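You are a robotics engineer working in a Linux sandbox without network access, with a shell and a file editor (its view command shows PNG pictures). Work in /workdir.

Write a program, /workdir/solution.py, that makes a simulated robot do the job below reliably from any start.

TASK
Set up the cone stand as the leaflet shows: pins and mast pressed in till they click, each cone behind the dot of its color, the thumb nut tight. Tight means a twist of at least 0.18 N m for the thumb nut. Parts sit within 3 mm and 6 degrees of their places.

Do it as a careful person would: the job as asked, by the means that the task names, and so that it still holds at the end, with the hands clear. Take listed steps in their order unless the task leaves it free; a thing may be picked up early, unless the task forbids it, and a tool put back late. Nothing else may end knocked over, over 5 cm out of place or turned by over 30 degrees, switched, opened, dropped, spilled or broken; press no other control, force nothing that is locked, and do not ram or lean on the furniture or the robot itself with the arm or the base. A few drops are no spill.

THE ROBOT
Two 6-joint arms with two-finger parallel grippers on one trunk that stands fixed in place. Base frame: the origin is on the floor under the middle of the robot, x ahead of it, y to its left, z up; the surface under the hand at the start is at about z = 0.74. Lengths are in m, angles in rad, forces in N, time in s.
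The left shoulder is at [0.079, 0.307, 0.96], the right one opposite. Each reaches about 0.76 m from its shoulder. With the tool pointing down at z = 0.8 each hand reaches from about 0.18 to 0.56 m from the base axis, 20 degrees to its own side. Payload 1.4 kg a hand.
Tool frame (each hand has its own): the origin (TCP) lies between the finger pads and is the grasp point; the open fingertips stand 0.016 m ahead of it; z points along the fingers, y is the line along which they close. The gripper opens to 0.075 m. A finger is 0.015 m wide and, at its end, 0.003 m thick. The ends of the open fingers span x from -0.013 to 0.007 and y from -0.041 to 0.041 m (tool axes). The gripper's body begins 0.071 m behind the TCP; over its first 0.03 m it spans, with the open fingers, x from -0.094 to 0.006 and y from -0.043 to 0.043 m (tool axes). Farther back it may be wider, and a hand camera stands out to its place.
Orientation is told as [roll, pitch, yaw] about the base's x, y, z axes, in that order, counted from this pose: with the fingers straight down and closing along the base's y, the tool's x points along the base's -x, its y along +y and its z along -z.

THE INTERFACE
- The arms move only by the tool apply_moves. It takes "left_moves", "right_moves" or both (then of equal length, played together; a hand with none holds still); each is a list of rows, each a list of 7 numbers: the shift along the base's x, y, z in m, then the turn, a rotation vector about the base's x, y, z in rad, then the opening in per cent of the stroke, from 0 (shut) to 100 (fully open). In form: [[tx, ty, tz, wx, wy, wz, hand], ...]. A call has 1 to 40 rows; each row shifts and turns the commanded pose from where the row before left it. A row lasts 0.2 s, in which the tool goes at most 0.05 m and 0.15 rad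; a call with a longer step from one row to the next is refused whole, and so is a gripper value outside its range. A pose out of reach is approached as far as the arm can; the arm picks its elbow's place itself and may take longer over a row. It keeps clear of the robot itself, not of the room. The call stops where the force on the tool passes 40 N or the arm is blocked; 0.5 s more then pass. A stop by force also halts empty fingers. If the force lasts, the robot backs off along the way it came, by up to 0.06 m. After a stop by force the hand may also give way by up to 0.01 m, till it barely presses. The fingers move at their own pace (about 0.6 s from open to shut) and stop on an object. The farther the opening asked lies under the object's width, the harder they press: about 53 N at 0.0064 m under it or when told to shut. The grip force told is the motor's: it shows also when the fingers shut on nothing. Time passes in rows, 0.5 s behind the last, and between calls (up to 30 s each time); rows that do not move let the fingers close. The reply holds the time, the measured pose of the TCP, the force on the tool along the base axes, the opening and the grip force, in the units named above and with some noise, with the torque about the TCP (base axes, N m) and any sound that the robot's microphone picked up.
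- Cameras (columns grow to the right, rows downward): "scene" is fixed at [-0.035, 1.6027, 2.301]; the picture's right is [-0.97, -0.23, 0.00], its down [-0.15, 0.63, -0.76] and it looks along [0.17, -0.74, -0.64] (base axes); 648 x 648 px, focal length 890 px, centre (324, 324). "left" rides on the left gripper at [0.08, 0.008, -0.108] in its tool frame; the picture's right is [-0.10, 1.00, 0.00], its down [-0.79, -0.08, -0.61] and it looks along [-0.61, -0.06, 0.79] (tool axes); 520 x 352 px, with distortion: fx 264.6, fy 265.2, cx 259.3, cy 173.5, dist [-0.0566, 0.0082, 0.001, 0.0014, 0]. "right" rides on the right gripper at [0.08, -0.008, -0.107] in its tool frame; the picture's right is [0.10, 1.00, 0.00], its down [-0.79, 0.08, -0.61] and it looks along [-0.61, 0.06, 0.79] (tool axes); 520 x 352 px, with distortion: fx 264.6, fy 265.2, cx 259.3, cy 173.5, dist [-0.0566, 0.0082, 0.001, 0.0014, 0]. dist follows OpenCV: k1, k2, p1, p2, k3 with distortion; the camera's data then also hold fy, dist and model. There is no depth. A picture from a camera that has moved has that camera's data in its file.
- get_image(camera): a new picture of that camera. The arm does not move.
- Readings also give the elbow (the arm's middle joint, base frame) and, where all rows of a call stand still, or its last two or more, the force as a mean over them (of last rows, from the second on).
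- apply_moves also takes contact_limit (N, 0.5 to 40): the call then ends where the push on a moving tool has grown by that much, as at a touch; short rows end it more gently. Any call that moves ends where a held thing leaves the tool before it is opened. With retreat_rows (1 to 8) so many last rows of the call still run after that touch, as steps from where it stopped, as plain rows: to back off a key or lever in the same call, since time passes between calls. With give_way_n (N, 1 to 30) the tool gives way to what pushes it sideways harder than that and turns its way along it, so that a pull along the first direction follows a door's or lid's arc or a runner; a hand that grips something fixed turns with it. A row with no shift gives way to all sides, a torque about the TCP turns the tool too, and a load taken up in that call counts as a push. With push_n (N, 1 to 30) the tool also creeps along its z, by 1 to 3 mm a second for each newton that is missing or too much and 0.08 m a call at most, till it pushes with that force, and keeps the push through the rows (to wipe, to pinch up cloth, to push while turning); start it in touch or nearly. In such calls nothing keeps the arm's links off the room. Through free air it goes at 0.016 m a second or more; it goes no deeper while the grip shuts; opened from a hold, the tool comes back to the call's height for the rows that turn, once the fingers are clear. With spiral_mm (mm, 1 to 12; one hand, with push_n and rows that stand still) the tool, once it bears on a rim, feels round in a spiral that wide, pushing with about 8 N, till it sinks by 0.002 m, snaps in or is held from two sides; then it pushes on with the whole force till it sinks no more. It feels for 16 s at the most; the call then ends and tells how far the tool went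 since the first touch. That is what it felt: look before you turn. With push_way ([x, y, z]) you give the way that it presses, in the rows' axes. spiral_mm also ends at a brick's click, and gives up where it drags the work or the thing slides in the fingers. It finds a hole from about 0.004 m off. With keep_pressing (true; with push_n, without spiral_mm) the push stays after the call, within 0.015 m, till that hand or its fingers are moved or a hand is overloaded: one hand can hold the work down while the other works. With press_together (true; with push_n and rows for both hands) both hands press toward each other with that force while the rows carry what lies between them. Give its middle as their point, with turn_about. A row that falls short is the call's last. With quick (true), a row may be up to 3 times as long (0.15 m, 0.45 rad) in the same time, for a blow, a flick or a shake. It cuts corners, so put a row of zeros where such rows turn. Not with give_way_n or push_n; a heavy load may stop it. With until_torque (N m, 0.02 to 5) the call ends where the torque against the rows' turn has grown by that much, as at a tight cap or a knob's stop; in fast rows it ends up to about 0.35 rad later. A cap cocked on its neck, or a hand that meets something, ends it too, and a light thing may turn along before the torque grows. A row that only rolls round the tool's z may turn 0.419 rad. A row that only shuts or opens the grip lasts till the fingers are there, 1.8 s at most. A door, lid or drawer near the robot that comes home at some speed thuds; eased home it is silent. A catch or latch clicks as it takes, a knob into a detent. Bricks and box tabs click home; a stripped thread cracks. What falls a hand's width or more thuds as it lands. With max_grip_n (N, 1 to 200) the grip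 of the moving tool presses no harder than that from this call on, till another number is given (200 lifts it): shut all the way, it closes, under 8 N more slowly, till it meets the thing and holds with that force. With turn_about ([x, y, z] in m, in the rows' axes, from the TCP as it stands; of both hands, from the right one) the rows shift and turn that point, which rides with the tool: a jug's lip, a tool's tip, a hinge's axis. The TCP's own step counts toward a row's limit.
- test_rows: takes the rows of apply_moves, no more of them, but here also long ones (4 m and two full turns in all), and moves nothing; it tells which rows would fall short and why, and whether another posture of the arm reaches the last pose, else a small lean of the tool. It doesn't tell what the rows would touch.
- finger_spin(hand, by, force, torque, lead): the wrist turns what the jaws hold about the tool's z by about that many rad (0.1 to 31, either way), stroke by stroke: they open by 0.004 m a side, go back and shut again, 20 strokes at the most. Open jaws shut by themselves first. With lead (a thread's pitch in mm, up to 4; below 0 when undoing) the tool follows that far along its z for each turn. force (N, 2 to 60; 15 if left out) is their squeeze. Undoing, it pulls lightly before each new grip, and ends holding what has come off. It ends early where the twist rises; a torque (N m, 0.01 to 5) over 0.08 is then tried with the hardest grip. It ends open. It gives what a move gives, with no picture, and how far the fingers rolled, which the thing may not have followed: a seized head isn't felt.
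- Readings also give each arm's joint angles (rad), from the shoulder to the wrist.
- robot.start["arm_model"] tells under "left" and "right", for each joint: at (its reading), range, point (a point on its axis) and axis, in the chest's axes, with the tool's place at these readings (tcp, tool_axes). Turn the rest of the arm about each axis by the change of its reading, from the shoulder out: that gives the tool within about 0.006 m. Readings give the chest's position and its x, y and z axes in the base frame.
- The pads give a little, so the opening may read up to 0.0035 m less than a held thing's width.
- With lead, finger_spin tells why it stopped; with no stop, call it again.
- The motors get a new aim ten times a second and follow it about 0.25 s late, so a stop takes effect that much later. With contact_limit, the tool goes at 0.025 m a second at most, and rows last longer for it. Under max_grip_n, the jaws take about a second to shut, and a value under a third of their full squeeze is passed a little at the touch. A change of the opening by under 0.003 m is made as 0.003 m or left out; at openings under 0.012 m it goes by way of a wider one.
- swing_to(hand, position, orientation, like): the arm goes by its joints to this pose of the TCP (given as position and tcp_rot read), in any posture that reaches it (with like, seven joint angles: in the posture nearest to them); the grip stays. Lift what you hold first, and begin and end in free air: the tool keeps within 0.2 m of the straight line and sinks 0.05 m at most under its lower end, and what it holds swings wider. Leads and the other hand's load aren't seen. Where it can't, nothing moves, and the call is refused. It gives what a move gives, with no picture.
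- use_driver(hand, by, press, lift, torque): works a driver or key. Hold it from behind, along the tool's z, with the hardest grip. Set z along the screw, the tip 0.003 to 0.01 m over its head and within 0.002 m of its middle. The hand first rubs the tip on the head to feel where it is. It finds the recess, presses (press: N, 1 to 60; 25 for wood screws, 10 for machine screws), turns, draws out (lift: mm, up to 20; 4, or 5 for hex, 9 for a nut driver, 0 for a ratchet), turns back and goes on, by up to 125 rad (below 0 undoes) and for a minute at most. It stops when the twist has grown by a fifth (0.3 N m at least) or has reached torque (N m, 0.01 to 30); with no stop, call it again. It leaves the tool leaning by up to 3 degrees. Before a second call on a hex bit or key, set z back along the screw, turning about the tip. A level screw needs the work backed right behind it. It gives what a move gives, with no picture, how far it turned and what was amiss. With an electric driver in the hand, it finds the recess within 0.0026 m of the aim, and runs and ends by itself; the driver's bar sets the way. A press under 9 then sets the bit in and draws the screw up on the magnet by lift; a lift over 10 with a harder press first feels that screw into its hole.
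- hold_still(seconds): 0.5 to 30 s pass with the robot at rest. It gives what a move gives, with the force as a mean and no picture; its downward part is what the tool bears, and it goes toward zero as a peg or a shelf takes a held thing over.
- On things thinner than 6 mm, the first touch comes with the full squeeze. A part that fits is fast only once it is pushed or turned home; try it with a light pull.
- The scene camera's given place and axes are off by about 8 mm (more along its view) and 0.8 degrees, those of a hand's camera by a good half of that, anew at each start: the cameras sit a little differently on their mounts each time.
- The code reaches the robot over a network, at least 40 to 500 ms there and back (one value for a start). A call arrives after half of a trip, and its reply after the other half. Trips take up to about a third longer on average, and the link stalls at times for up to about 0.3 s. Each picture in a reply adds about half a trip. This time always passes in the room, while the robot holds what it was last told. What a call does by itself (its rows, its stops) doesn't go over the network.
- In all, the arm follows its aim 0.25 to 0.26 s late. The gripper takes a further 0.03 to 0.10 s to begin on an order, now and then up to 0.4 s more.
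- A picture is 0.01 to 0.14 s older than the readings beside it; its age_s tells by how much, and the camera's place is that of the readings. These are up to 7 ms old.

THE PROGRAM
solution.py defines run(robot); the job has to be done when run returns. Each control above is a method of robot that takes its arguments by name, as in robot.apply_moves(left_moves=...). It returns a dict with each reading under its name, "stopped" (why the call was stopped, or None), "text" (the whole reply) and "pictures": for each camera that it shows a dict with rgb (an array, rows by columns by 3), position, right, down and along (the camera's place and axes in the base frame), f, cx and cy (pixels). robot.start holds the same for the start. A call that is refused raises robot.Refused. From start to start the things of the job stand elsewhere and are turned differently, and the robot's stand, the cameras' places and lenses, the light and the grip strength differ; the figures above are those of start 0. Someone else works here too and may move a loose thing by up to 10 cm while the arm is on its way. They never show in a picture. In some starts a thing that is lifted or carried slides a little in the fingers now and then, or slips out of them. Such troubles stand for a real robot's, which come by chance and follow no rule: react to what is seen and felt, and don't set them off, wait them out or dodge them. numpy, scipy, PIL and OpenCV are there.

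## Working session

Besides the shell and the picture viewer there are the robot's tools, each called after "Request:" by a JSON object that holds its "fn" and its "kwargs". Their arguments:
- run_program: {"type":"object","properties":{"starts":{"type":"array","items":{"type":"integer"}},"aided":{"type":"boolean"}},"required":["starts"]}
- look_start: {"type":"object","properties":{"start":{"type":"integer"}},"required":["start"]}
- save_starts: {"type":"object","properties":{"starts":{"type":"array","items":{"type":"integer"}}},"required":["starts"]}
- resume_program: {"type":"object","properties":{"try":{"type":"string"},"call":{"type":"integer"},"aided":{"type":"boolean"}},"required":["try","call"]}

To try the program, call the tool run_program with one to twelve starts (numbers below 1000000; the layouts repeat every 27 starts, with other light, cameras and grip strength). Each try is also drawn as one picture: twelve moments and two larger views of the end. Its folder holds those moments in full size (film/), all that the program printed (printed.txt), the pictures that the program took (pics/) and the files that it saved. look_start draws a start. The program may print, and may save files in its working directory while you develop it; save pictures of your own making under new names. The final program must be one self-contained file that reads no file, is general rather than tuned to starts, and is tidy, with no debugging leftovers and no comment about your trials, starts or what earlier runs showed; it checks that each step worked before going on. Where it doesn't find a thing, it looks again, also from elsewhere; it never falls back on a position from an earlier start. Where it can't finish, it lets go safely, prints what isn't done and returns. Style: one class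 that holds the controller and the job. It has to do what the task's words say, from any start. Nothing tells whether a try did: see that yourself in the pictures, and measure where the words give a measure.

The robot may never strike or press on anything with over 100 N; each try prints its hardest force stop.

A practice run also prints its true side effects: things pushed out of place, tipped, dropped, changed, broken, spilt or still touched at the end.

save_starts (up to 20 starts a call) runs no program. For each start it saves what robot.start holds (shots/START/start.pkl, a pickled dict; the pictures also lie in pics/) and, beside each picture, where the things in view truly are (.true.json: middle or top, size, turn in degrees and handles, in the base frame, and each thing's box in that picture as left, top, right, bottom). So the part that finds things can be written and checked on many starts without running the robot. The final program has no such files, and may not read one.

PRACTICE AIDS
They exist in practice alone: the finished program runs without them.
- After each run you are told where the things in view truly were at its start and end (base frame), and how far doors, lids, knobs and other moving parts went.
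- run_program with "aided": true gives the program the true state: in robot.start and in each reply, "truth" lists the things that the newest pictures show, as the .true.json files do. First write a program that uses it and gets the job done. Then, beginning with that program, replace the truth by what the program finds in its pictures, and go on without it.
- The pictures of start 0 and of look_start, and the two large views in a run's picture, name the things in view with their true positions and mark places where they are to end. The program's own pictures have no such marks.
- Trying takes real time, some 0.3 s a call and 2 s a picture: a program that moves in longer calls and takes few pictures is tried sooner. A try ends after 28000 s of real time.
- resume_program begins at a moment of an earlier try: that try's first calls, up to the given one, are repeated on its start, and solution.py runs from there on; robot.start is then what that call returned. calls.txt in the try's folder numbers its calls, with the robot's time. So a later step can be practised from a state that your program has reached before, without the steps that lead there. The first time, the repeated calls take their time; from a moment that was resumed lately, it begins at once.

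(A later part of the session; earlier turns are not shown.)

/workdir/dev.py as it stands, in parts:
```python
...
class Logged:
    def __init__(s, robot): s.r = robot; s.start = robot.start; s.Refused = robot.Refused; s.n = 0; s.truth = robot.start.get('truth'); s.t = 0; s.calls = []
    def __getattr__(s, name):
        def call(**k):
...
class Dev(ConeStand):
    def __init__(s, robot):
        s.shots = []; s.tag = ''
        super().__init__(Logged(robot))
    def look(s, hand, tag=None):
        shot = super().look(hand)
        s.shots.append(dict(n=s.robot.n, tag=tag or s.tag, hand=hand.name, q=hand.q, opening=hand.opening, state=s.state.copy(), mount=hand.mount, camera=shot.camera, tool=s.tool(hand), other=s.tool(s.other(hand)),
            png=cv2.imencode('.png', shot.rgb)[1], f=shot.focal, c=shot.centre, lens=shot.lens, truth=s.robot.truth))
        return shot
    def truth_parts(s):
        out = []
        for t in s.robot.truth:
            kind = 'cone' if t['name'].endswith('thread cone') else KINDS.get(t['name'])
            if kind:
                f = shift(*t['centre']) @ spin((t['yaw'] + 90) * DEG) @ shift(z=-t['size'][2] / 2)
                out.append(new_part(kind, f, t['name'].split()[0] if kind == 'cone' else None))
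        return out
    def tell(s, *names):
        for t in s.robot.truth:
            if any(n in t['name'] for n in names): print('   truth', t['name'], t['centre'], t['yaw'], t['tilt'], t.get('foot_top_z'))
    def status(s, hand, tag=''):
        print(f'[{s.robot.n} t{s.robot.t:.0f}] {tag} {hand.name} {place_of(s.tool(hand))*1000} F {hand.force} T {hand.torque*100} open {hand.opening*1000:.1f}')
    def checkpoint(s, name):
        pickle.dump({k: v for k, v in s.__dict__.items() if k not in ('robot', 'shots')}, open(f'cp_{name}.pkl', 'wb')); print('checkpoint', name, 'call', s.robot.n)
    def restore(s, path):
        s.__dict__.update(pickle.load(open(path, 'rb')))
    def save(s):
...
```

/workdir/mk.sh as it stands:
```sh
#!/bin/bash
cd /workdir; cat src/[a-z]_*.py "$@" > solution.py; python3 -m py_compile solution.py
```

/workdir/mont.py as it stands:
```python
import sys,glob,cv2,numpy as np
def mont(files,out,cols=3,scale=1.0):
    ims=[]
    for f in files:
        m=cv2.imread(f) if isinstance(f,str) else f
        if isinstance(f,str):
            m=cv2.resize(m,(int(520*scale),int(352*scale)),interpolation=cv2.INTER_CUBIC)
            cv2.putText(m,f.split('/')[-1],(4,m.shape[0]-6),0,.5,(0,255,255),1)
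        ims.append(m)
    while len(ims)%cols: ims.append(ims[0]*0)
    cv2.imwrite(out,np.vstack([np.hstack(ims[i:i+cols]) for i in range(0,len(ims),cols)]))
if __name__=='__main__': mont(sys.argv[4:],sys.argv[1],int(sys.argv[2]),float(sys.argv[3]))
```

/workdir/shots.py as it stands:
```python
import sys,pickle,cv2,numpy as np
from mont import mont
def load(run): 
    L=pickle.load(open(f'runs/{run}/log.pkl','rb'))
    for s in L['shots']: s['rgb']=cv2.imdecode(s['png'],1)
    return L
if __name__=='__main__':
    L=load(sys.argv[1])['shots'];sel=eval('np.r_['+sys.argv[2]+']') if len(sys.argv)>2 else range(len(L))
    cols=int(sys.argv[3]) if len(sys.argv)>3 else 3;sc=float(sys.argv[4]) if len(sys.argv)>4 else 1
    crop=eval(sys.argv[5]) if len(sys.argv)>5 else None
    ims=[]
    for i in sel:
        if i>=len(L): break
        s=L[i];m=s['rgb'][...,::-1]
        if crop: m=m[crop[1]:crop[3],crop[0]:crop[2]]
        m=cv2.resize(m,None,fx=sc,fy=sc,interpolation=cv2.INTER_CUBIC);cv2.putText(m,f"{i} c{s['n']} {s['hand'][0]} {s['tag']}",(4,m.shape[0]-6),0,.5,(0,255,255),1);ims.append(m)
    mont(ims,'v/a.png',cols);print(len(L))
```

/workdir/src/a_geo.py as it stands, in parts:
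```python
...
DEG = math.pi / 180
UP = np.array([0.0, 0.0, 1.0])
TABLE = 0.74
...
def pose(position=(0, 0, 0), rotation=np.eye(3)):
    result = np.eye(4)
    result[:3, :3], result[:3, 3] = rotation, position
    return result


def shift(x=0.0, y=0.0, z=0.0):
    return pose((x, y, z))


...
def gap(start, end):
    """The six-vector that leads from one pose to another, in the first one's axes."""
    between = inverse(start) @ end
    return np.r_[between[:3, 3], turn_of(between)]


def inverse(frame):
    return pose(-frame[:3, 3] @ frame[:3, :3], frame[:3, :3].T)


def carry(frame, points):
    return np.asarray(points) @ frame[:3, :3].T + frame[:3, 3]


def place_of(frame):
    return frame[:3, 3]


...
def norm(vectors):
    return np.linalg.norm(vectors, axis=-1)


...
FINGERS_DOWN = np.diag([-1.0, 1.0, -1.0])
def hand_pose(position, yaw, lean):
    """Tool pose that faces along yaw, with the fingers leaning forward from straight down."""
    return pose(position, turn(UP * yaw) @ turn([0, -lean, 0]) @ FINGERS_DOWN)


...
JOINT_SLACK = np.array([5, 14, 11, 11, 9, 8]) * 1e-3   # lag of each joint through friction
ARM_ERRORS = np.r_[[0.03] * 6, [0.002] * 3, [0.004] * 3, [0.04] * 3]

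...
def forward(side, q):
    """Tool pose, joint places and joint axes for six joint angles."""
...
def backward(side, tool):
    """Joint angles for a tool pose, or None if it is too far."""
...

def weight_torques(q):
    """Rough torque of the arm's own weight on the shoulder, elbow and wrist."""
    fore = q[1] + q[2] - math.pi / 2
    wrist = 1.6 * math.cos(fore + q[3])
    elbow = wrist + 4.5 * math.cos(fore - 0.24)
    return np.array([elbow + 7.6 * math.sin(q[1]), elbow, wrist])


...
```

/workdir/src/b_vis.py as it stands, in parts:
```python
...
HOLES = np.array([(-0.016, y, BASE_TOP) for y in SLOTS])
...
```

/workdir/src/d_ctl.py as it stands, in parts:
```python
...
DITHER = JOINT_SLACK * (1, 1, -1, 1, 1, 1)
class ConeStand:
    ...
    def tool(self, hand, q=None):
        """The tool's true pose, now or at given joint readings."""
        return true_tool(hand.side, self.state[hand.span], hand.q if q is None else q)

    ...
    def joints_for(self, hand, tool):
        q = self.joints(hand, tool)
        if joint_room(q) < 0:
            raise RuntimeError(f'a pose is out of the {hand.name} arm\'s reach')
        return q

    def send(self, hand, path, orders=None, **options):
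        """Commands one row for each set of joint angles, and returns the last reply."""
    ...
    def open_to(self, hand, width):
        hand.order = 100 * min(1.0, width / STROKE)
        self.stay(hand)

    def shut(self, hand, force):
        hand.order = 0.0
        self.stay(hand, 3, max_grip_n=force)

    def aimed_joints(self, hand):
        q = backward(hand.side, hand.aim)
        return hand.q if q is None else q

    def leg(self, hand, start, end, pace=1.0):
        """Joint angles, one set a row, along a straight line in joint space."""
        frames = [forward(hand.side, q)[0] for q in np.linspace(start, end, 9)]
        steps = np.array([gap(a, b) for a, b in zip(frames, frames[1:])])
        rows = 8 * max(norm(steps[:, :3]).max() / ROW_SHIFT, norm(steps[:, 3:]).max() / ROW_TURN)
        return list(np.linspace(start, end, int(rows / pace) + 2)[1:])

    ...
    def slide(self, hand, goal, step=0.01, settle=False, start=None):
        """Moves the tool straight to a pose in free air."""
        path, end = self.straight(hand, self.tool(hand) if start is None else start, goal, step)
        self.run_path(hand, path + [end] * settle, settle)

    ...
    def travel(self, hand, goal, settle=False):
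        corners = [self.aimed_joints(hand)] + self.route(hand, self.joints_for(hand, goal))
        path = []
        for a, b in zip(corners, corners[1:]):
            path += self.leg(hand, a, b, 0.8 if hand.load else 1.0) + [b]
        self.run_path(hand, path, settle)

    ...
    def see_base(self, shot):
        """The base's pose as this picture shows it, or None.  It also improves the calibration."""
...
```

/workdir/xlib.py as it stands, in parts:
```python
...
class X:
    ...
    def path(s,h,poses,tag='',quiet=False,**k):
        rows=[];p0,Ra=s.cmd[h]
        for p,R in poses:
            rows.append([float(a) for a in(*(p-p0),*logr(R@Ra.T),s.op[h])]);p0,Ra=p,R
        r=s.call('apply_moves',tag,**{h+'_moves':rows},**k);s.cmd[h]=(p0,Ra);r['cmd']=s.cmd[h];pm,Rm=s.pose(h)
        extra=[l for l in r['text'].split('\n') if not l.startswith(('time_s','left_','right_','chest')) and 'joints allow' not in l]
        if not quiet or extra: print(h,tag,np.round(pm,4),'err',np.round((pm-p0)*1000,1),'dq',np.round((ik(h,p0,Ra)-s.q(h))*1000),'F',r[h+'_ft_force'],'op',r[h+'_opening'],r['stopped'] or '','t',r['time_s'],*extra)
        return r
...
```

Request:
{"fn": "run_program", "kwargs": {"starts": [4], "aided": true}}

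```text
start 4: the program ran to its end; ended at 109 s after 50 calls; force stops 1, the hardest at 40 N; side effects: none; picture: runs/005_start4/film.png
truly, at the start (base frame, m): cone stand base middle [0.404, 0.06, 0.762], turned -88.0 degrees; cone holder middle [0.225, 0.417, 0.762], turned 111.0 degrees; yellow thread cone middle [0.485, -0.32, 0.791], turned -89.0 degrees; cone holder middle [0.263, 0.011, 0.755], turned -118.0 degrees; green thread cone middle [0.394, -0.166, 0.791], turned 23.0 degrees; cone holder middle [0.21, 0.331, 0.759], turned -92.0 degrees; red thread cone middle [0.385, -0.312, 0.791], turned -89.0 degrees; cone holder middle [0.289, 0.602, 0.755], turned -48.0 degrees; blue thread cone middle [0.476, -0.186, 0.791], turned 6.0 degrees; thread guide bar middle [0.293, -0.321, 0.756], turned 98.0 degrees; spool pin middle [0.386, 0.475, 0.793], turned -90.0 degrees; spool pin middle [0.386, 0.415, 0.793], turned -90.0 degrees; spool pin middle [0.386, 0.355, 0.793], turned -90.0 degrees; spool pin middle [0.386, 0.295, 0.793], turned -90.0 degrees; square mast middle [0.466, 0.415, 0.843], turned -90.0 degrees; thumb nut middle [0.461, 0.315, 0.755], turned -90.0 degrees
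truly, at the end (base frame, m): cone stand base middle [0.404, 0.06, 0.762], turned -88.0 degrees; cone holder middle [0.225, 0.417, 0.762], turned 111.0 degrees; yellow thread cone middle [0.485, -0.32, 0.791], turned -89.0 degrees; cone holder middle [0.263, 0.011, 0.755], turned -118.0 degrees; green thread cone middle [0.394, -0.166, 0.791], turned 23.0 degrees; cone holder middle [0.21, 0.331, 0.759], turned -92.0 degrees; cone holder middle [0.289, 0.602, 0.755], turned -48.0 degrees; blue thread cone middle [0.476, -0.186, 0.791], turned 6.0 degrees; thread guide bar middle [0.293, -0.321, 0.756], turned 98.0 degrees; spool pin middle [0.386, 0.475, 0.793], turned -90.0 degrees; spool pin middle [0.386, 0.415, 0.793], turned -90.0 degrees; spool pin middle [0.386, 0.355, 0.793], turned -90.0 degrees; spool pin middle [0.429, 0.104, 0.767], turned 89.0 degrees; square mast middle [0.466, 0.415, 0.843], turned -90.0 degrees; thumb nut middle [0.461, 0.315, 0.755], turned -90.0 degrees; cone stand thread parts board middle [0.399, -0.252, 0.744], turned -89.0 degrees
   4.    0.7   1.    0.7  -1.    0.3  -1.1 -10.3  -0.6 -11.6] [ -3.9 -15.2  10.  -14.9  20.5  13.5   1.6   0.6   1.3  -0.2   1.5  -0.1   9.   -2.8  23.7]
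checkpoint cal call 26
[30 t62] at pin left [385.  296.6 814.5] F [ 0.2 -0.6 -0.2] T [3. 1. 2.] open 40.0
[32 t65] shut left [385.  296.2 814.5] F [0.6 0.8 0.2] T [0. 4. 2.] open 10.9
[34 t68] lifted left [384.5 294.5 864.1] F [ 0.2 -0.1 -5.2] T [  4. -13.   3.] open 10.9
   truth spool pin [0.386, 0.475, 0.793] -90.0 0 [0.752, 0.834]
   truth spool pin [0.386, 0.415, 0.793] -90.0 0 [0.752, 0.834]
   truth spool pin [0.386, 0.355, 0.793] -90.0 0 [0.752, 0.834]
   truth spool pin [0.385, 0.295, 0.843] -92.0 1 [0.801, 0.884]
   truth spool pin [0.386, 0.475, 0.793] -90.0 0 [0.752, 0.834]
   truth spool pin [0.386, 0.415, 0.793] -90.0 0 [0.752, 0.834]
   truth spool pin [0.386, 0.355, 0.793] -90.0 0 [0.752, 0.834]
   truth spool pin [0.391, 0.096, 0.829] -92.0 0 [0.788, 0.87]
[40 t83] near left [389.2  93.3 826.2] F [ 2.5 -1.6  0. ] T [0. 5. 0.] open 10.9
checkpoint near call 42
   [43 t102] the left tool went since the first touch: [0.0001, -0.0002, -0.001]
[43 t102] spiral left [392.6  92.3 823.5] F [-1.6  0.5 10.8] T [ 3. -3.  7.] open 10.9
   truth spool pin [0.386, 0.475, 0.793] -90.0 0 [0.752, 0.834]
   truth spool pin [0.386, 0.415, 0.793] -90.0 0 [0.752, 0.834]
   truth spool pin [0.386, 0.355, 0.793] -90.0 0 [0.752, 0.834]
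   truth spool pin [0.394, 0.092, 0.802] -95.0 1 [0.761, 0.843]
[46 t106] push left [428.3  77.7 806.2] F [ 0.4  1.4 12.2] T [17. 20.  5.] open 10.9
   truth cone stand base [0.404, 0.06, 0.762] -88.0 0 [0.74, 0.785]
   truth spool pin [0.386, 0.475, 0.793] -90.0 0 [0.752, 0.834]
   truth spool pin [0.386, 0.415, 0.793] -90.0 0 [0.752, 0.834]
   truth spool pin [0.386, 0.355, 0.793] -90.0 0 [0.752, 0.834]
   truth spool pin [0.42, 0.084, 0.795] -98.0 39 [0.758, 0.831]
   [49 t108] stops so far: 1, the hardest at 40 N | stopped in row 1 (left hand): the force on the tool passed its limit at 40 N (the readings are from after the stop); the commanded pose is now the measured one
[49 t108] open left [405.2  90.9 780.5] F [-0.2  0.3 -0.4] T [ -3. -10.   5.] open 39.8
   truth cone stand base [0.404, 0.06, 0.762] -88.0 0 [0.74, 0.785]
   truth spool pin [0.386, 0.475, 0.793] -90.0 0 [0.752, 0.834]
   truth spool pin [0.386, 0.415, 0.793] -90.0 0 [0.752, 0.834]
   truth spool pin [0.386, 0.355, 0.793] -90.0 0 [0.752, 0.834]
   truth spool pin [0.429, 0.104, 0.767] 89.0 90 [0.758, 0.775]
```

```bash
cd /workdir; head -8 runs/005_start4/printed.txt; python3 shots.py 005_start4 12:26 4 1.0 "(70,0,450,280)"
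```

```text
base [415.   49.9 740. ] yaw 0.9 tilt 0.0 22.4
base [407.5  58.1 740. ] yaw 1.8 tilt 0.0 50.4
   truth cone stand base [0.404, 0.06, 0.762] -88.0 0 [0.74, 0.785]
[ -7.1  -9.5   9.6 -30.6 -26.7   4.    0.7   1.    0.7  -1.    0.3  -1.1 -10.3  -0.6 -11.6] [ -3.9 -15.2  10.  -14.9  20.5  13.5   1.6   0.6   1.3  -0.2   1.5  -0.1   9.   -2.8  23.7]
checkpoint cal call 26
[30 t62] at pin left [385.  296.6 814.5] F [ 0.2 -0.6 -0.2] T [3. 1. 2.] open 40.0
[32 t65] shut left [385.  296.2 814.5] F [0.6 0.8 0.2] T [0. 4. 2.] open 10.9
[34 t68] lifted left [384.5 294.5 864.1] F [ 0.2 -0.1 -5.2] T [  4. -13.   3.] open 10.9
25
```

View /workdir/v/a.png

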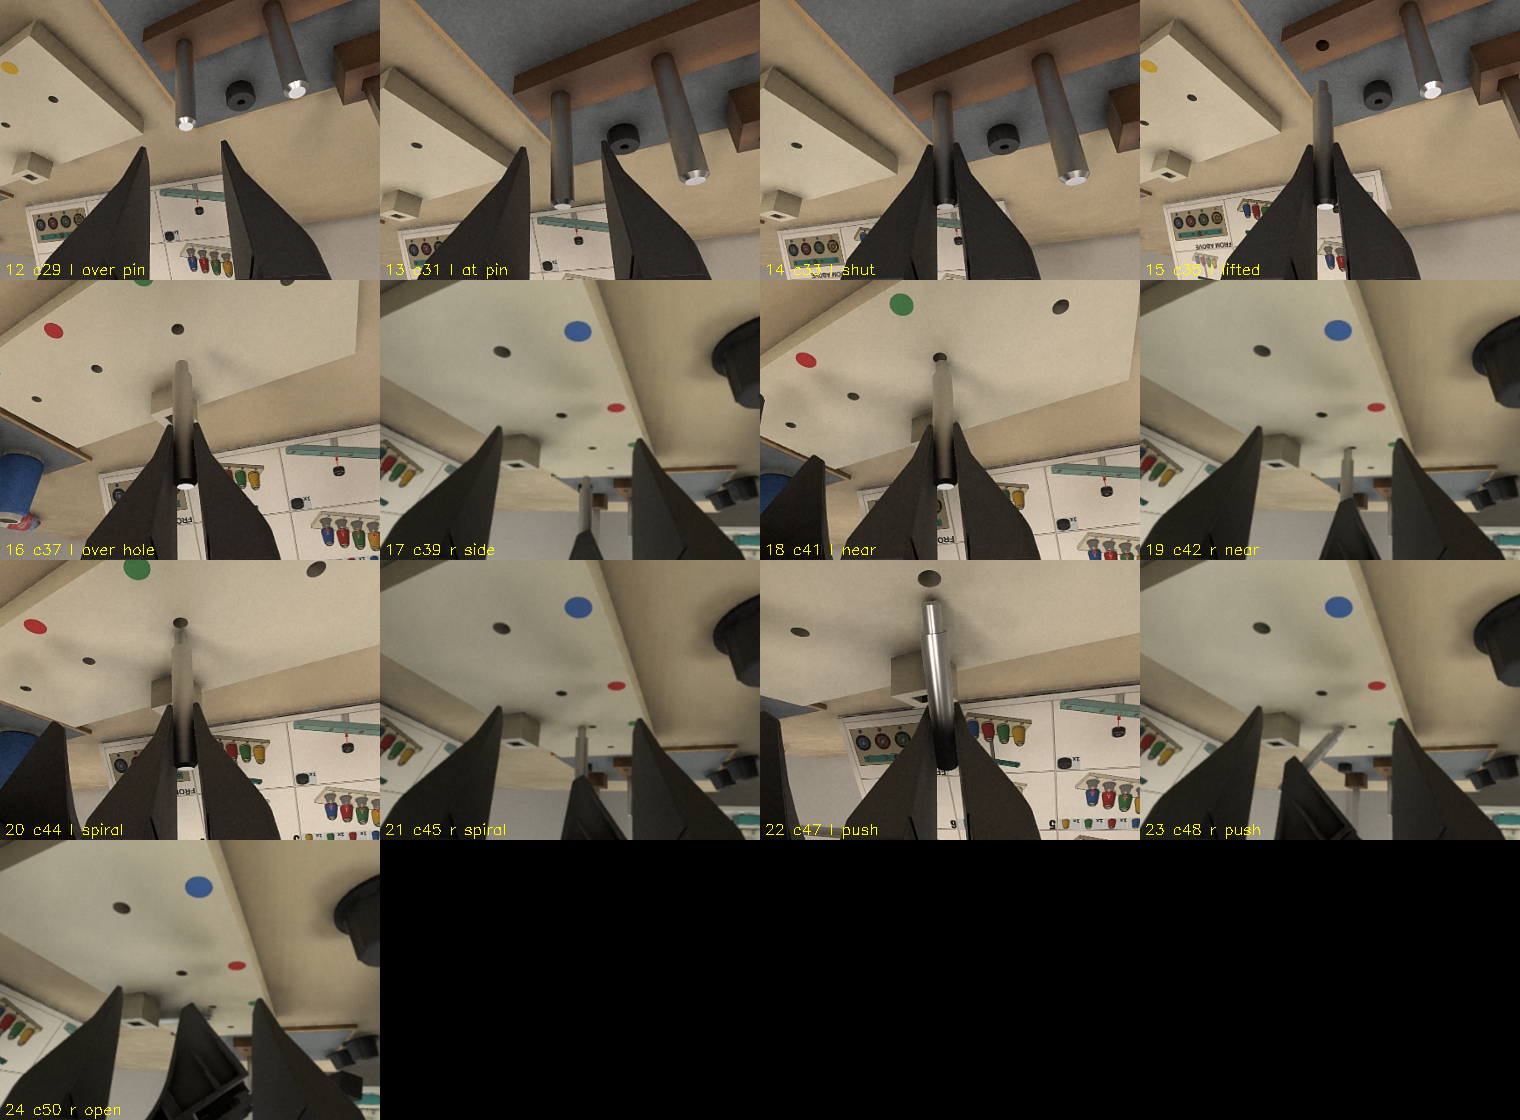

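```bash
cd /workdir; python3 shots.py 005_start4 13,15,16,18,20,22 6 3.0 "(210,30,300,230)"; cp v/a.png v/b.png;  python3 shots.py 005_start4 17,19,21 3 4.0 "(220,130,340,280)"; python3 - <<'EOF'
import pickle
L=pickle.load(open('/workdir/runs/005_start4/log.pkl','rb'))
for n,name,k,r in L['calls']:
    if n in (43,46,49): print(n,k,'\n',r['text'],[ (a,b) for a,b in r.items() if not a.startswith(('left','right','text','chest'))])
EOF
```

```text
25
25
43 {'left_moves': [[0.0, 0.0, 0.0, 0.0, 0.0, 0.0, 0.0], [0.0, 0.0, 0.0, 0.0, 0.0, 0.0, 0.0]], 'push_n': 20, 'spiral_mm': 4, 'push_way': [0, 0, -1]} 
 time_s: 102.2
left_position: [0.391, 0.0948, 0.8214]
left_tcp_rot: [0.017, -0.559, -0.379]
left_ft_force: [-1.6, 0.5, 10.8]
left_mean force: [-1.3, 0.82, 10.82]
left_ft_torque: [0.03, -0.03, 0.07]
left_opening: 0.0109
left_grip_force: 36.2
left_joint angles: [0.588, 0.335, 0.0, 2.164, 0.096, 1.698, 0.18]
left_elbow: [0.1488, 0.241, 1.209]
right_position: [0.3684, -0.0074, 0.8076]
right_tcp_rot: [0.009, -0.607, 1.173]
right_ft_force: [-1.7, -2.3, 1.9]
right_mean force: [-2.47, -2.38, 1.32]
right_ft_torque: [-0.03, 0.07, -0.02]
right_opening: 0.075
right_grip_force: 0.1
right_joint angles: [0.693, 0.476, 0.0, 2.033, 0.086, 1.295, -0.407]
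right_elbow: [0.1689, -0.21, 1.195]
left joints allow a turn about the tool's z of: [2.269, -1.92]
the left tool went since the first touch: [0.0001, -0.0002, -0.001]
chest position: [-0.0004, 0.0003, 0.9601]
chest axes: [[1.0, 0.0, 0.0002], [0.0, 1.0, 0.0], [-0.0002, 0.0, 1.0]] [('stopped', None), ('time_s', 102.2), ('the left tool went since the first touch', [0.0001, -0.0002, -0.001])]
46 {'left_moves': [[0.0, 0.0, 0.0, 0.0, 0.0, 0.0, 0.0], [0.0, 0.0, 0.0, 0.0, 0.0, 0.0, 0.0], [0.0, 0.0, 0.0, 0.0, 0.0, 0.0, 0.0], [0.0, 0.0, 0.0, 0.0, 0.0, 0.0, 0.0], [0.0, 0.0, 0.0, 0.0, 0.0, 0.0, 0.0], [0.0, 0.0, 0.0, 0.0, 0.0, 0.0, 0.0], [0.0, 0.0, 0.0, 0.0, 0.0, 0.0, 0.0], [0.0, 0.0, 0.0, 0.0, 0.0, 0.0, 0.0]], 'push_n': 30, 'push_way': [0, 0, -1]} 
 time_s: 105.9
left_position: [0.4273, 0.0801, 0.8033]
left_tcp_rot: [0.0, -0.707, -0.34]
left_ft_force: [0.4, 1.4, 12.2]
left_mean force: [-0.47, 1.02, 15.98]
left_ft_torque: [0.17, 0.2, 0.05]
left_opening: 0.0109
left_grip_force: 32.9
left_joint angles: [0.581, 0.447, 0.0, 2.173, -0.171, 1.726, 0.185]
left_elbow: [0.172, 0.226, 1.1978]
right_position: [0.3685, -0.0072, 0.8076]
right_tcp_rot: [0.009, -0.607, 1.173]
right_ft_force: [-1.8, -2.1, 1.8]
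right_mean force: [-2.09, -2.08, 1.19]
right_ft_torque: [-0.05, 0.06, 0.02]
right_opening: 0.075
right_grip_force: 0.0
right_joint angles: [0.693, 0.476, 0.0, 2.032, 0.086, 1.295, -0.407]
right_elbow: [0.1689, -0.21, 1.195]
left joints allow a turn about the tool's z of: [0.524, -1.92]
chest position: [-0.0002, 0.0003, 0.9601]
chest axes: [[1.0, 0.0, 0.0], [0.0, 1.0, 0.0], [0.0, 0.0, 1.0]] [('stopped', None), ('time_s', 105.9)]
49 {'left_moves': [[0.0, 0.0, 0.0, 0.0, 0.0, 0.0, 53.333333333333336]]} 
 time_s: 108.3
left_position: [0.4039, 0.0937, 0.7779]
left_tcp_rot: [0.023, -0.604, -0.36]
left_ft_force: [-0.2, 0.3, -0.4]
left_mean force: [1.83, -0.65, 11.45]
left_ft_torque: [-0.03, -0.1, 0.05]
left_opening: 0.0398
left_grip_force: 0.0
left_joint angles: [0.581, 0.478, 0.0, 2.204, -0.129, 1.717, 0.185]
left_elbow: [0.1779, 0.2221, 1.194]
right_position: [0.3687, -0.0074, 0.8078]
right_tcp_rot: [0.009, -0.607, 1.173]
right_ft_force: [-0.5, 0.4, 0.7]
right_mean force: [-2.17, -2.18, 1.21]
right_ft_torque: [0.05, -0.01, -0.02]
right_opening: 0.075
right_grip_force: 0.0
right_joint angles: [0.691, 0.476, 0.0, 2.032, 0.086, 1.295, -0.407]
right_elbow: [0.1689, -0.21, 1.195]
left joints allow a turn about the tool's z of: [0.524, -1.92]
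chest position: [-0.0002, 0.0003, 0.9601]
chest axes: [[1.0, 0.0, 0.0], [0.0, 1.0, 0.0], [0.0, 0.0, 1.0]]
stops so far: 1, the hardest at 40 N
stopped in row 1 (left hand): the force on the tool passed its limit at 40 N (the readings are from after the stop); the commanded pose is now the measured one [('stopped', 'stopped in row 1 (left hand): the force on the tool passed its limit at 40 N (the readings are from after the stop); the commanded pose is now the measured one'), ('time_s', 108.3), ('stops so far', '1, the hardest at 40 N'), ('stopped in row 1 (left hand)', 'the force on the tool passed its limit at 40 N (the readings are from after the stop); the commanded pose is now the measured one')]
```

View /workdir/v/b.png

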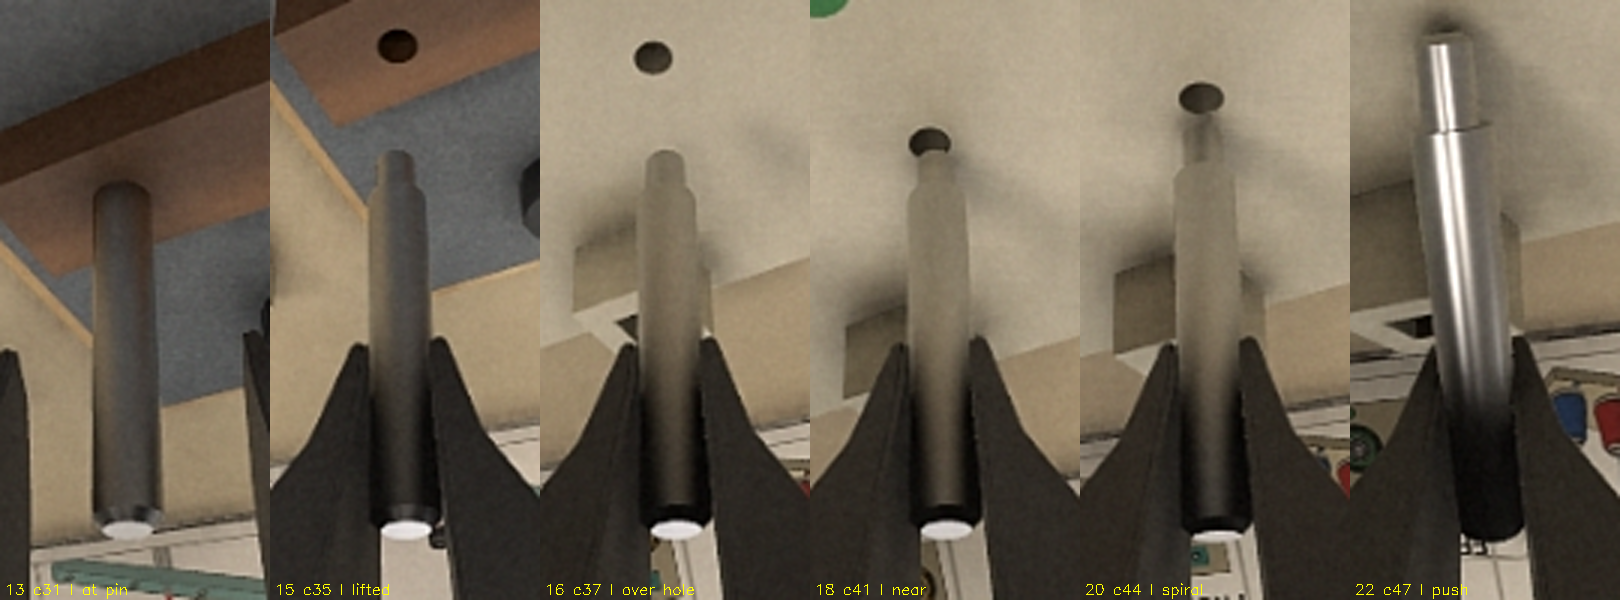

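View /workdir/v/a.png

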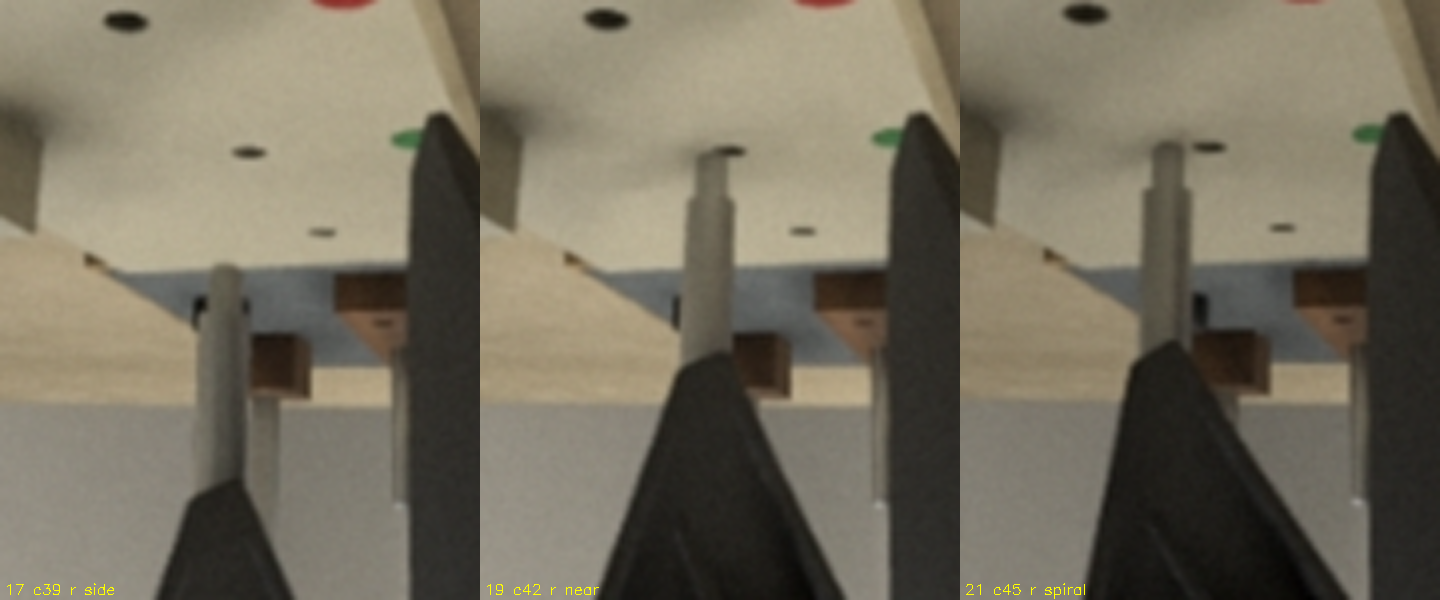

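```bash
cd /workdir; cat > t9.py <<'EOF'
import pickle,numpy as np
exec(open('src/a_geo.py').read())
np.set_printoptions(precision=3,suppress=True,linewidth=160)
def jac(side,q):
    T,P,A=forward(side,q);return np.vstack([np.cross(A,place_of(T)-P).T,A.T])
for run in('004_start6','004_start11'):
  L=pickle.load(open(f'runs/{run}/log.pkl','rb'))
  X=[];Y=[]
  for t,r in L:
    if 'cmd' not in r or 'get_image' in t: continue
    h='right';side=1
    c=pose(*r['cmd'])
    if norm(np.array(r['right_position'])-r['cmd'][0])>0.03: continue
    q=np.delete(r[h+'_joint angles'],2);qc=backward(side,c)
    Rm=Rotation.from_euler('xyz',r[h+'_tcp_rot']).as_matrix()@FINGERS_DOWN
    q=backward(side,pose(r[h+'_position'],Rm))
    w=np.r_[r[h+'_ft_force'],r[h+'_ft_torque']]
    X.append(qc-q);Y.append(jac(side,q).T@w)
  X=np.array(X);Y=np.array(Y)
  for j in range(6):
    A=np.c_[X[:,j],np.ones(len(X))];c=np.linalg.lstsq(A,Y[:,j],rcond=None)[0];print(j,c,np.std(A@c-Y[:,j]),np.std(Y[:,j]),np.std(X[:,j]))
L=pickle.load(open('runs/005_start4/log.pkl','rb'))
for n,name,k,r in L['calls']:
    if n>=30 and 'left_position' in r:
        q=np.delete(r['left_joint angles'],2);w=np.r_[r['left_ft_force'],r['left_ft_torque']]
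        print(n,q,np.array(r['left_tcp_rot']),w,jac(-1,q).T@w)
EOF
python3 t9.py
```

```text
0 [-6.149  0.153] 0.24350137310129366 0.2488455192137713 0.00834257389657654
1 [11.006  0.091] 0.6018488116165198 0.6128593466367296 0.01050824327382613
2 [-66.57    0.185] 1.1347734945043315 1.3634024146797523 0.011352681000216122
3 [24.217  0.574] 0.9362557628441215 0.9890338467749041 0.013162916908347302
4 [ 3.303 -0.041] 0.12014841442441626 0.12354747704125653 0.008712559444439057
5 [-0.613  0.041] 0.12249979548377886 0.12403016376528188 0.031694288387660884
0 [-32.525   0.   ] 0.2301820492528086 0.26287469239979827 0.003903470126158038
1 [-2.956  0.149] 0.6251867551955618 0.6256900732421996 0.008488244524396265
2 [-120.732    0.383] 1.0278677486498748 1.323452660660289 0.006905164845047931
3 [19.495  0.279] 0.8467619031936858 0.8564334359377869 0.006583581217334521
4 [ 3.283 -0.014] 0.10866787831845474 0.1105849958046518 0.006244798114015802
5 [-7.686 -0.02 ] 0.08057614597125742 0.09110479720081212 0.005531723992102747
30 [-0.019  0.229  2.297  0.234  1.433 -0.361] [ 0.014 -0.406 -0.372] [ 0.2  -0.6  -0.2   0.03  0.01  0.02] [ 0.173  0.042 -0.018 -0.025 -0.063  0.03 ]
32 [-0.017  0.229  2.297  0.234  1.435 -0.36 ] [ 0.014 -0.405 -0.371] [0.6  0.8  0.2  0.   0.04 0.02] [-0.279 -0.111 -0.256 -0.117  0.14  -0.019]
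34 [-0.014  0.105  2.206  0.445  1.433 -0.351] [ 0.01  -0.408 -0.365] [ 0.2  -0.1  -5.2   0.04 -0.13  0.03] [ 0.001  1.417  1.221  0.094  0.068 -0.001]
36 [0.578 0.34  1.962 0.435 1.682 0.188] [ 0.03  -0.419 -0.374] [ 0.3  -0.2  -0.8   0.03 -0.03  0.01] [-0.005  0.245  0.084 -0.051  0.032 -0.002]
38 [0.578 0.34  1.962 0.435 1.682 0.188] [ 0.03  -0.419 -0.372] [-0.3  -0.1  -0.7   0.03 -0.03  0.  ] [ 0.093  0.268  0.255  0.076 -0.009 -0.006]
40 [0.583 0.396 2.005 0.339 1.682 0.188] [ 0.031 -0.415 -0.379] [ 2.5  -1.6   0.    0.    0.05  0.  ] [ 0.015 -0.358 -1.081 -0.665 -0.031  0.032]
43 [0.588 0.335 2.164 0.096 1.698 0.18 ] [ 0.017 -0.559 -0.379] [-1.6   0.5  10.8   0.03 -0.03  0.07] [ 0.092 -3.775 -2.437 -0.59   0.127  0.037]
46 [ 0.581  0.447  2.173 -0.171  1.726  0.185] [ 0.    -0.707 -0.34 ] [ 0.4   1.4  12.2   0.17  0.2   0.05] [-0.652 -4.648 -3.152 -1.108  0.458 -0.086]
49 [ 0.581  0.478  2.204 -0.129  1.717  0.185] [ 0.023 -0.604 -0.36 ] [-0.2   0.3  -0.4  -0.03 -0.1   0.05] [-0.112  0.113  0.142  0.013  0.074  0.03 ]
```

```bash
cd /workdir
python3 - <<'EOF'
s=open('/workdir/src/a_geo.py').read()
s=s.replace("ARM_ERRORS =","JOINT_STIFFNESS = np.array([80, 80, 80, 10, 10, 10.0])\nARM_ERRORS =",1)
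s=s.replace("def weight_torques(q):",'''def lead_for(side, q, point, force):
    """How far the command must lead the soft joints for them to put a force on a point."""
    _, places, axes = forward(side, q)
    return (np.cross(point - places, force) * axes).sum(1) / JOINT_STIFFNESS


def weight_torques(q):''',1)
open('/workdir/src/a_geo.py','w').write(s)
s=open('/workdir/dev.py').read()
s=s.replace("    def tell(s",'''    def true_frame(s, kind, near):
        b = [t for t in s.robot.truth if 'stand base' in t['name']]
        if b: s.gauge = place_of(s.base) - (*b[0]['centre'][:2], TABLE)
        return pose(s.gauge) @ min((p.frame for p in s.truth_parts() if p.kind == kind), key=lambda f: norm(place_of(f) - near))
    def bear(s, hand, tool, point, forces, wiggle=0.0):
        q = s.joints_for(hand, tool); path = []
        for k, f in enumerate(forces):
            path.append(q + lead_for(hand.side, q, point, -UP * f) + wiggle * DITHER * (-1) ** k * (k < len(forces) - 1))
        a = s.aimed_joints(hand); path = s.leg(hand, a, path[0])[:-1] + path
        r = s.send(hand, path); g = gap(tool, s.tool(hand)); q1 = s.aimed_joints(hand)
        print(f'[{s.robot.n} t{s.robot.t:.0f}] bear {forces[-1]:.0f} off {tool[:3,:3] @ g[:3] * 1000} rot {tool[:3,:3] @ g[3:] / DEG} dq {(hand.q - q) * 1000} F {hand.force} T {hand.torque*100} open {hand.opening*1000:.1f}')
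        return r
    def tell(s''',1)
open('/workdir/dev.py','w').write(s)
EOF
cat > x2.py <<'EOF'
def experiment(s):
    s.restore('/workdir/runs/005_start4/cp_cal.pkl')
    L, R = s.hands
    s.see_base(s.look(L))
    pins = sorted([p for p in s.parts if p.kind == 'pin'], key=lambda p: p.frame[1, 3])
    for pin, slot, lean in ((pins[0], 1, 25 * DEG), (pins[1], 3, 30 * DEG)):
        yaw = -25 * DEG
        grip = hand_pose(carry(pin.frame, (0, 0, 0.062)), yaw, lean)
        s.open_to(L, 0.04)
        s.travel(L, shift(z=0.05) @ grip)
        s.slide(L, grip, settle=True); s.shut(L, 60); s.status(L, 'shut')
        s.slide(L, shift(z=0.04) @ grip, 0.008)
        pin.holder, L.load, pin.grip = L, pin, inverse(grip) @ pin.frame
        goal = hand_pose(carry(s.base, HOLES[slot]) + (0, 0, 0.062), yaw, lean)
        s.travel(L, shift(z=0.02) @ goal, True); s.see_base(s.look(L, 'over hole'))
        f = s.true_frame('pin', place_of(goal)); pin.grip = inverse(s.tool(L)) @ pose(place_of(f), (s.tool(L) @ pin.grip)[:3, :3])
        hole = carry(s.base, HOLES[slot]); goal = pose(hole, pin.frame[:3, :3]) @ inverse(pin.grip)
        s.slide(L, shift(z=0.003) @ goal, settle=True); s.status(L, 'near'); s.look(L, 'near'); print('  foot off', (place_of(s.true_frame('pin', hole)) - hole) * 1000)
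        s.bear(L, goal, hole, [0, 1, 2, 3, 3]); s.look(L, 'touch')
        s.bear(L, shift(z=-0.003) @ goal, hole, [3] * 7, 1.0); s.look(L, 'wiggle'); print('  foot off', (place_of(s.true_frame('pin', hole)) - hole) * 1000)
        depth = (place_of(goal) - place_of(s.tool(L)))[2]
        if depth < 0.002:
            s.bear(L, shift(z=-0.003) @ goal, hole, [3] * 11, 2.0); s.look(L, 'wiggle2')
        f0 = 3
        for f in (6, 10, 14, 18, 22, 26, 30):
            depth = (place_of(goal) - place_of(s.tool(L)))[2]
            r = s.bear(L, shift(z=-depth) @ goal, hole, np.linspace(f0, f, 3)); f0 = f
            if 'click' in r['text'] or r['stopped']: break
        s.look(L, 'pressed'); print('  foot off', (place_of(s.true_frame('pin', hole)) - hole) * 1000)
        depth = (place_of(goal) - place_of(s.tool(L)))[2]
        s.bear(L, shift(z=-depth) @ goal, hole, np.linspace(f0, 0, 7))
        s.open_to(L, 0.04); s.look(L, 'open'); pin.frame = s.true_frame('pin', hole); print('  foot off', (place_of(pin.frame) - hole) * 1000); pin.holder = L.load = None
        s.slide(L, shift(z=0.05) @ s.tool(L))
    s.checkpoint('pins')
EOF
./mk.sh dev.py x2.py
```

```text
(no output)
```

Request:
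{"fn": "resume_program", "kwargs": {"try": "005_start4", "call": 26, "aided": true}}

```text
start 4: the program crashed; ended at 51 s after 0 calls; force stops 0; side effects: none; picture: runs/006_start4/film.png
truly, at the start (base frame, m): cone stand base middle [0.404, 0.06, 0.762], turned -88.0 degrees; cone holder middle [0.225, 0.417, 0.762], turned 111.0 degrees; yellow thread cone middle [0.485, -0.32, 0.791], turned -89.0 degrees; cone holder middle [0.263, 0.011, 0.755], turned -118.0 degrees; green thread cone middle [0.394, -0.166, 0.791], turned 23.0 degrees; cone holder middle [0.21, 0.331, 0.759], turned -92.0 degrees; red thread cone middle [0.385, -0.312, 0.791], turned -89.0 degrees; cone holder middle [0.289, 0.602, 0.755], turned -48.0 degrees; blue thread cone middle [0.476, -0.186, 0.791], turned 6.0 degrees; thread guide bar middle [0.293, -0.321, 0.756], turned 98.0 degrees; spool pin middle [0.386, 0.475, 0.793], turned -90.0 degrees; spool pin middle [0.386, 0.415, 0.793], turned -90.0 degrees; spool pin middle [0.386, 0.355, 0.793], turned -90.0 degrees; spool pin middle [0.386, 0.295, 0.793], turned -90.0 degrees; square mast middle [0.466, 0.415, 0.843], turned -90.0 degrees; thumb nut middle [0.461, 0.315, 0.755], turned -90.0 degrees
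truly, at the end (base frame, m): cone stand base middle [0.404, 0.06, 0.762], turned -88.0 degrees; cone holder middle [0.225, 0.417, 0.762], turned 111.0 degrees; yellow thread cone middle [0.485, -0.32, 0.791], turned -89.0 degrees; cone holder middle [0.263, 0.011, 0.755], turned -118.0 degrees; green thread cone middle [0.394, -0.166, 0.791], turned 23.0 degrees; cone holder middle [0.21, 0.331, 0.759], turned -92.0 degrees; red thread cone middle [0.385, -0.312, 0.791], turned -89.0 degrees; cone holder middle [0.289, 0.602, 0.755], turned -48.0 degrees; blue thread cone middle [0.476, -0.186, 0.791], turned 6.0 degrees; thread guide bar middle [0.293, -0.321, 0.756], turned 98.0 degrees; spool pin middle [0.386, 0.475, 0.793], turned -90.0 degrees; spool pin middle [0.386, 0.415, 0.793], turned -90.0 degrees; spool pin middle [0.386, 0.355, 0.793], turned -90.0 degrees; spool pin middle [0.386, 0.295, 0.793], turned -90.0 degrees; square mast middle [0.466, 0.415, 0.843], turned -90.0 degrees; thumb nut middle [0.461, 0.315, 0.755], turned -90.0 degrees
Traceback (most recent call last):
  File "solution.py", line 959, in run
    s = Dev(robot)
  File "solution.py", line 921, in __init__
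    super().__init__(Logged(robot))
    ~~~~~~~~~~~~~~~~^^^^^^^^^^^^^^^
  File "solution.py", line 588, in __init__
    hand.mount = inverse(hand.read) @ self.given_camera(robot.start['pictures'][hand.name])
                                                        ~~~~~~~~~~~~~~~~~~~~~~~^^^^^^^^^^^
KeyError: 'right'
```

```bash
cd /workdir; python3 - <<'EOF'
s=open('/workdir/dev.py').read()
s=s.replace("        super().__init__(Logged(robot))","""        if len(robot.start.get('pictures', ())) == 3: super().__init__(Logged(robot))
        else: s.robot = Logged(robot)""")
s=s.replace("s.__dict__.update(pickle.load(open(path, 'rb')))","s.__dict__.update(pickle.load(open(path, 'rb'))); s.robot.n = s.calls")
s=s.replace("    def checkpoint(s, name):\n","    def checkpoint(s, name):\n        s.calls = s.robot.n\n")
s=s.replace("    def __init__(s, robot):\n        s.shots = []","    def __init__(s, robot):\n        s.calls = 26; s.shots = []")
open('/workdir/dev.py','w').write(s)
EOF
./mk.sh dev.py x2.py
```

```text
(no output)
```

Request:
{"fn": "resume_program", "kwargs": {"try": "005_start4", "call": 26, "aided": true}}

```text
start 4: the program ran to its end; ended at 143 s after 51 calls; force stops 0; side effects: none; picture: runs/007_start4/film.png
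truly, at the start (base frame, m): cone stand base middle [0.404, 0.06, 0.762], turned -88.0 degrees; cone holder middle [0.225, 0.417, 0.762], turned 111.0 degrees; yellow thread cone middle [0.485, -0.32, 0.791], turned -89.0 degrees; cone holder middle [0.263, 0.011, 0.755], turned -118.0 degrees; green thread cone middle [0.394, -0.166, 0.791], turned 23.0 degrees; cone holder middle [0.21, 0.331, 0.759], turned -92.0 degrees; red thread cone middle [0.385, -0.312, 0.791], turned -89.0 degrees; cone holder middle [0.289, 0.602, 0.755], turned -48.0 degrees; blue thread cone middle [0.476, -0.186, 0.791], turned 6.0 degrees; thread guide bar middle [0.293, -0.321, 0.756], turned 98.0 degrees; spool pin middle [0.386, 0.475, 0.793], turned -90.0 degrees; spool pin middle [0.386, 0.415, 0.793], turned -90.0 degrees; spool pin middle [0.386, 0.355, 0.793], turned -90.0 degrees; spool pin middle [0.386, 0.295, 0.793], turned -90.0 degrees; square mast middle [0.466, 0.415, 0.843], turned -90.0 degrees; thumb nut middle [0.461, 0.315, 0.755], turned -90.0 degrees
truly, at the end (base frame, m): cone stand base middle [0.404, 0.06, 0.762], turned -88.0 degrees; cone holder middle [0.225, 0.417, 0.762], turned 111.0 degrees; yellow thread cone middle [0.485, -0.32, 0.791], turned -89.0 degrees; cone holder middle [0.263, 0.011, 0.755], turned -118.0 degrees; green thread cone middle [0.394, -0.166, 0.791], turned 23.0 degrees; cone holder middle [0.21, 0.331, 0.759], turned -92.0 degrees; red thread cone middle [0.385, -0.312, 0.791], turned -89.0 degrees; cone holder middle [0.289, 0.602, 0.755], turned -48.0 degrees; blue thread cone middle [0.476, -0.186, 0.791], turned 6.0 degrees; thread guide bar middle [0.293, -0.321, 0.756], turned 98.0 degrees; spool pin middle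 [0.386, 0.475, 0.793], turned -90.0 degrees; spool pin middle [0.386, 0.415, 0.793], turned -90.0 degrees; spool pin middle [0.392, -0.048, 0.79], turned -92.0 degrees; spool pin middle [0.386, 0.096, 0.79], turned -91.0 degrees; square mast middle [0.466, 0.415, 0.843], turned -90.0 degrees; thumb nut middle [0.461, 0.315, 0.755], turned -90.0 degrees
0.6 0.6 0. ] dq [ 0.6  2.2 -0.8 13.2  2.6  0. ] F [ 2.  -1.5 15.5] T [-8. -9.  2.] open 10.9
   [45 t85] heard: snap
[45 t85] bear 22 off [-5.1  2.2 -5.6] rot [ 0.9  1.1 -0.2] dq [ 3.6 11.   4.2  9.3  2.6 -1. ] F [ 1.6 -0.5 17.6] T [-28. -27.  -4.] open 10.9
[46 t87] bear 26 off [-7.   3.9 -4. ] rot [ 1.2  1.7 -0.1] dq [ 1.6  6.5 -0.4 30.4  0.6 -1. ] F [-0.3  0.  24.5] T [-22. -26.  -3.] open 10.9
[47 t88] bear 30 off [-7.9  4.5 -1.5] rot [ 1.4  2.  -0.1] dq [ 1.6  0.7 -5.5 47.3  0.6 -1. ] F [-0.8 -1.  30.5] T [-24. -35.   5.] open 10.9
  foot off [ -0.9   0.5 -12. ]
[49 t91] bear 0 off [-0.9  0.5  7.6] rot [0.3 0.1 0.2] dq [  1.6 -19.1 -10.4  34.    4.6   4. ] F [-2.5  1.3  5.6] T [-2.  4.  0.] open 10.9
  foot off [ -0.9   0.5 -12. ]
[56 t106] shut left [387.  354.6 815.6] F [-0.7 -0.6 -0.1] T [-4. -6.  4.] open 10.9
[60 t120] near left [393.6 -50.3 830.2] F [ 2.1 -4.8 -1. ] T [5. 3. 5.] open 10.9
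  foot off [ 0.4 -0.5  2. ]
[62 t123] bear 3 off [-0.9  0.7 -0.6] rot [ 0.1  0.  -0.2] dq [ 0.6 -1.6  4.8 -2.1 -0.  -3.1] F [ 1.3 -0.9  2. ] T [ 4.  6. -5.] open 10.9
[64 t126] bear 3 off [ 0.1  1.1 -0.1] rot [ 0.1  0.2 -0.1] dq [-2.4 -0.8  0.4  2.5 -3.  -3.1] F [ 2.7 -5.   3. ] T [10.  1.  7.] open 10.9
  foot off [ 0.4  0.5 -3. ]
[66 t128] bear 6 off [-0.9  0.7 -0.9] rot [ 0.1  0.2 -0.2] dq [-0.4  0.1  2.3  0.7 -3.  -3.1] F [-2.4  2.8  4.9] T [-1. -8.  5.] open 10.9
[67 t129] bear 10 off [-1.4  0.8 -2.9] rot [-0.   0.2 -0.3] dq [ -0.4   0.5  11.  -10.5  -5.   -3.1] F [ 1.3 -2.2  7.9] T [ 0. -3.  2.] open 10.9
[68 t130] bear 14 off [-3.1  1.1 -3.3] rot [ 0.2  0.3 -0.4] dq [ 2.6 -0.5 13.9 -8.4 -3.  -3.1] F [ 0.4 -1.3 13.3] T [-4.  1. -4.] open 10.9
   [69 t132] heard: snap
[69 t132] bear 18 off [-3.2  2.1 -4.2] rot [ 0.5  0.7 -0.3] dq [ 0.6  3.4  8.3  1.2 -5.  -3.1] F [ 1.5 -3.2 16.9] T [-11. -10.   1.] open 10.9
[70 t133] bear 22 off [-5.4  3.2 -2.4] rot [ 0.8  1.  -0.4] dq [ 2.6 -2.4  7.7 15.5 -5.  -3.1] F [-1.1  1.7 21.9] T [-15. -14.   2.] open 10.9
[71 t135] bear 26 off [-7.1  4.6 -3.9] rot [ 1.2  1.4 -0.5] dq [ 2.6  0.1  6.7 25.1 -7.  -4.1] F [-0.7 -0.4 24.7] T [-22. -19.   4.] open 10.9
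[72 t136] bear 30 off [-7.9  5.5 -2.4] rot [ 1.5  1.7 -0.5] dq [ 2.6 -2.4  1.9 39.2 -7.  -4.1] F [-2.7  2.  31.3] T [-25. -31.   8.] open 10.9
  foot off [  0.4   0.5 -12. ]
[74 t139] bear 0 off [ 0.1  0.  11.5] rot [-0.2 -0.   0.2] dq [ -0.4 -23.  -11.8  32.6  -0.    2.9] F [-3.5  3.6  4.6] T [-6. -1.  7.] open 10.9
  foot off [  0.4   0.5 -12. ]
checkpoint pins call 77
```

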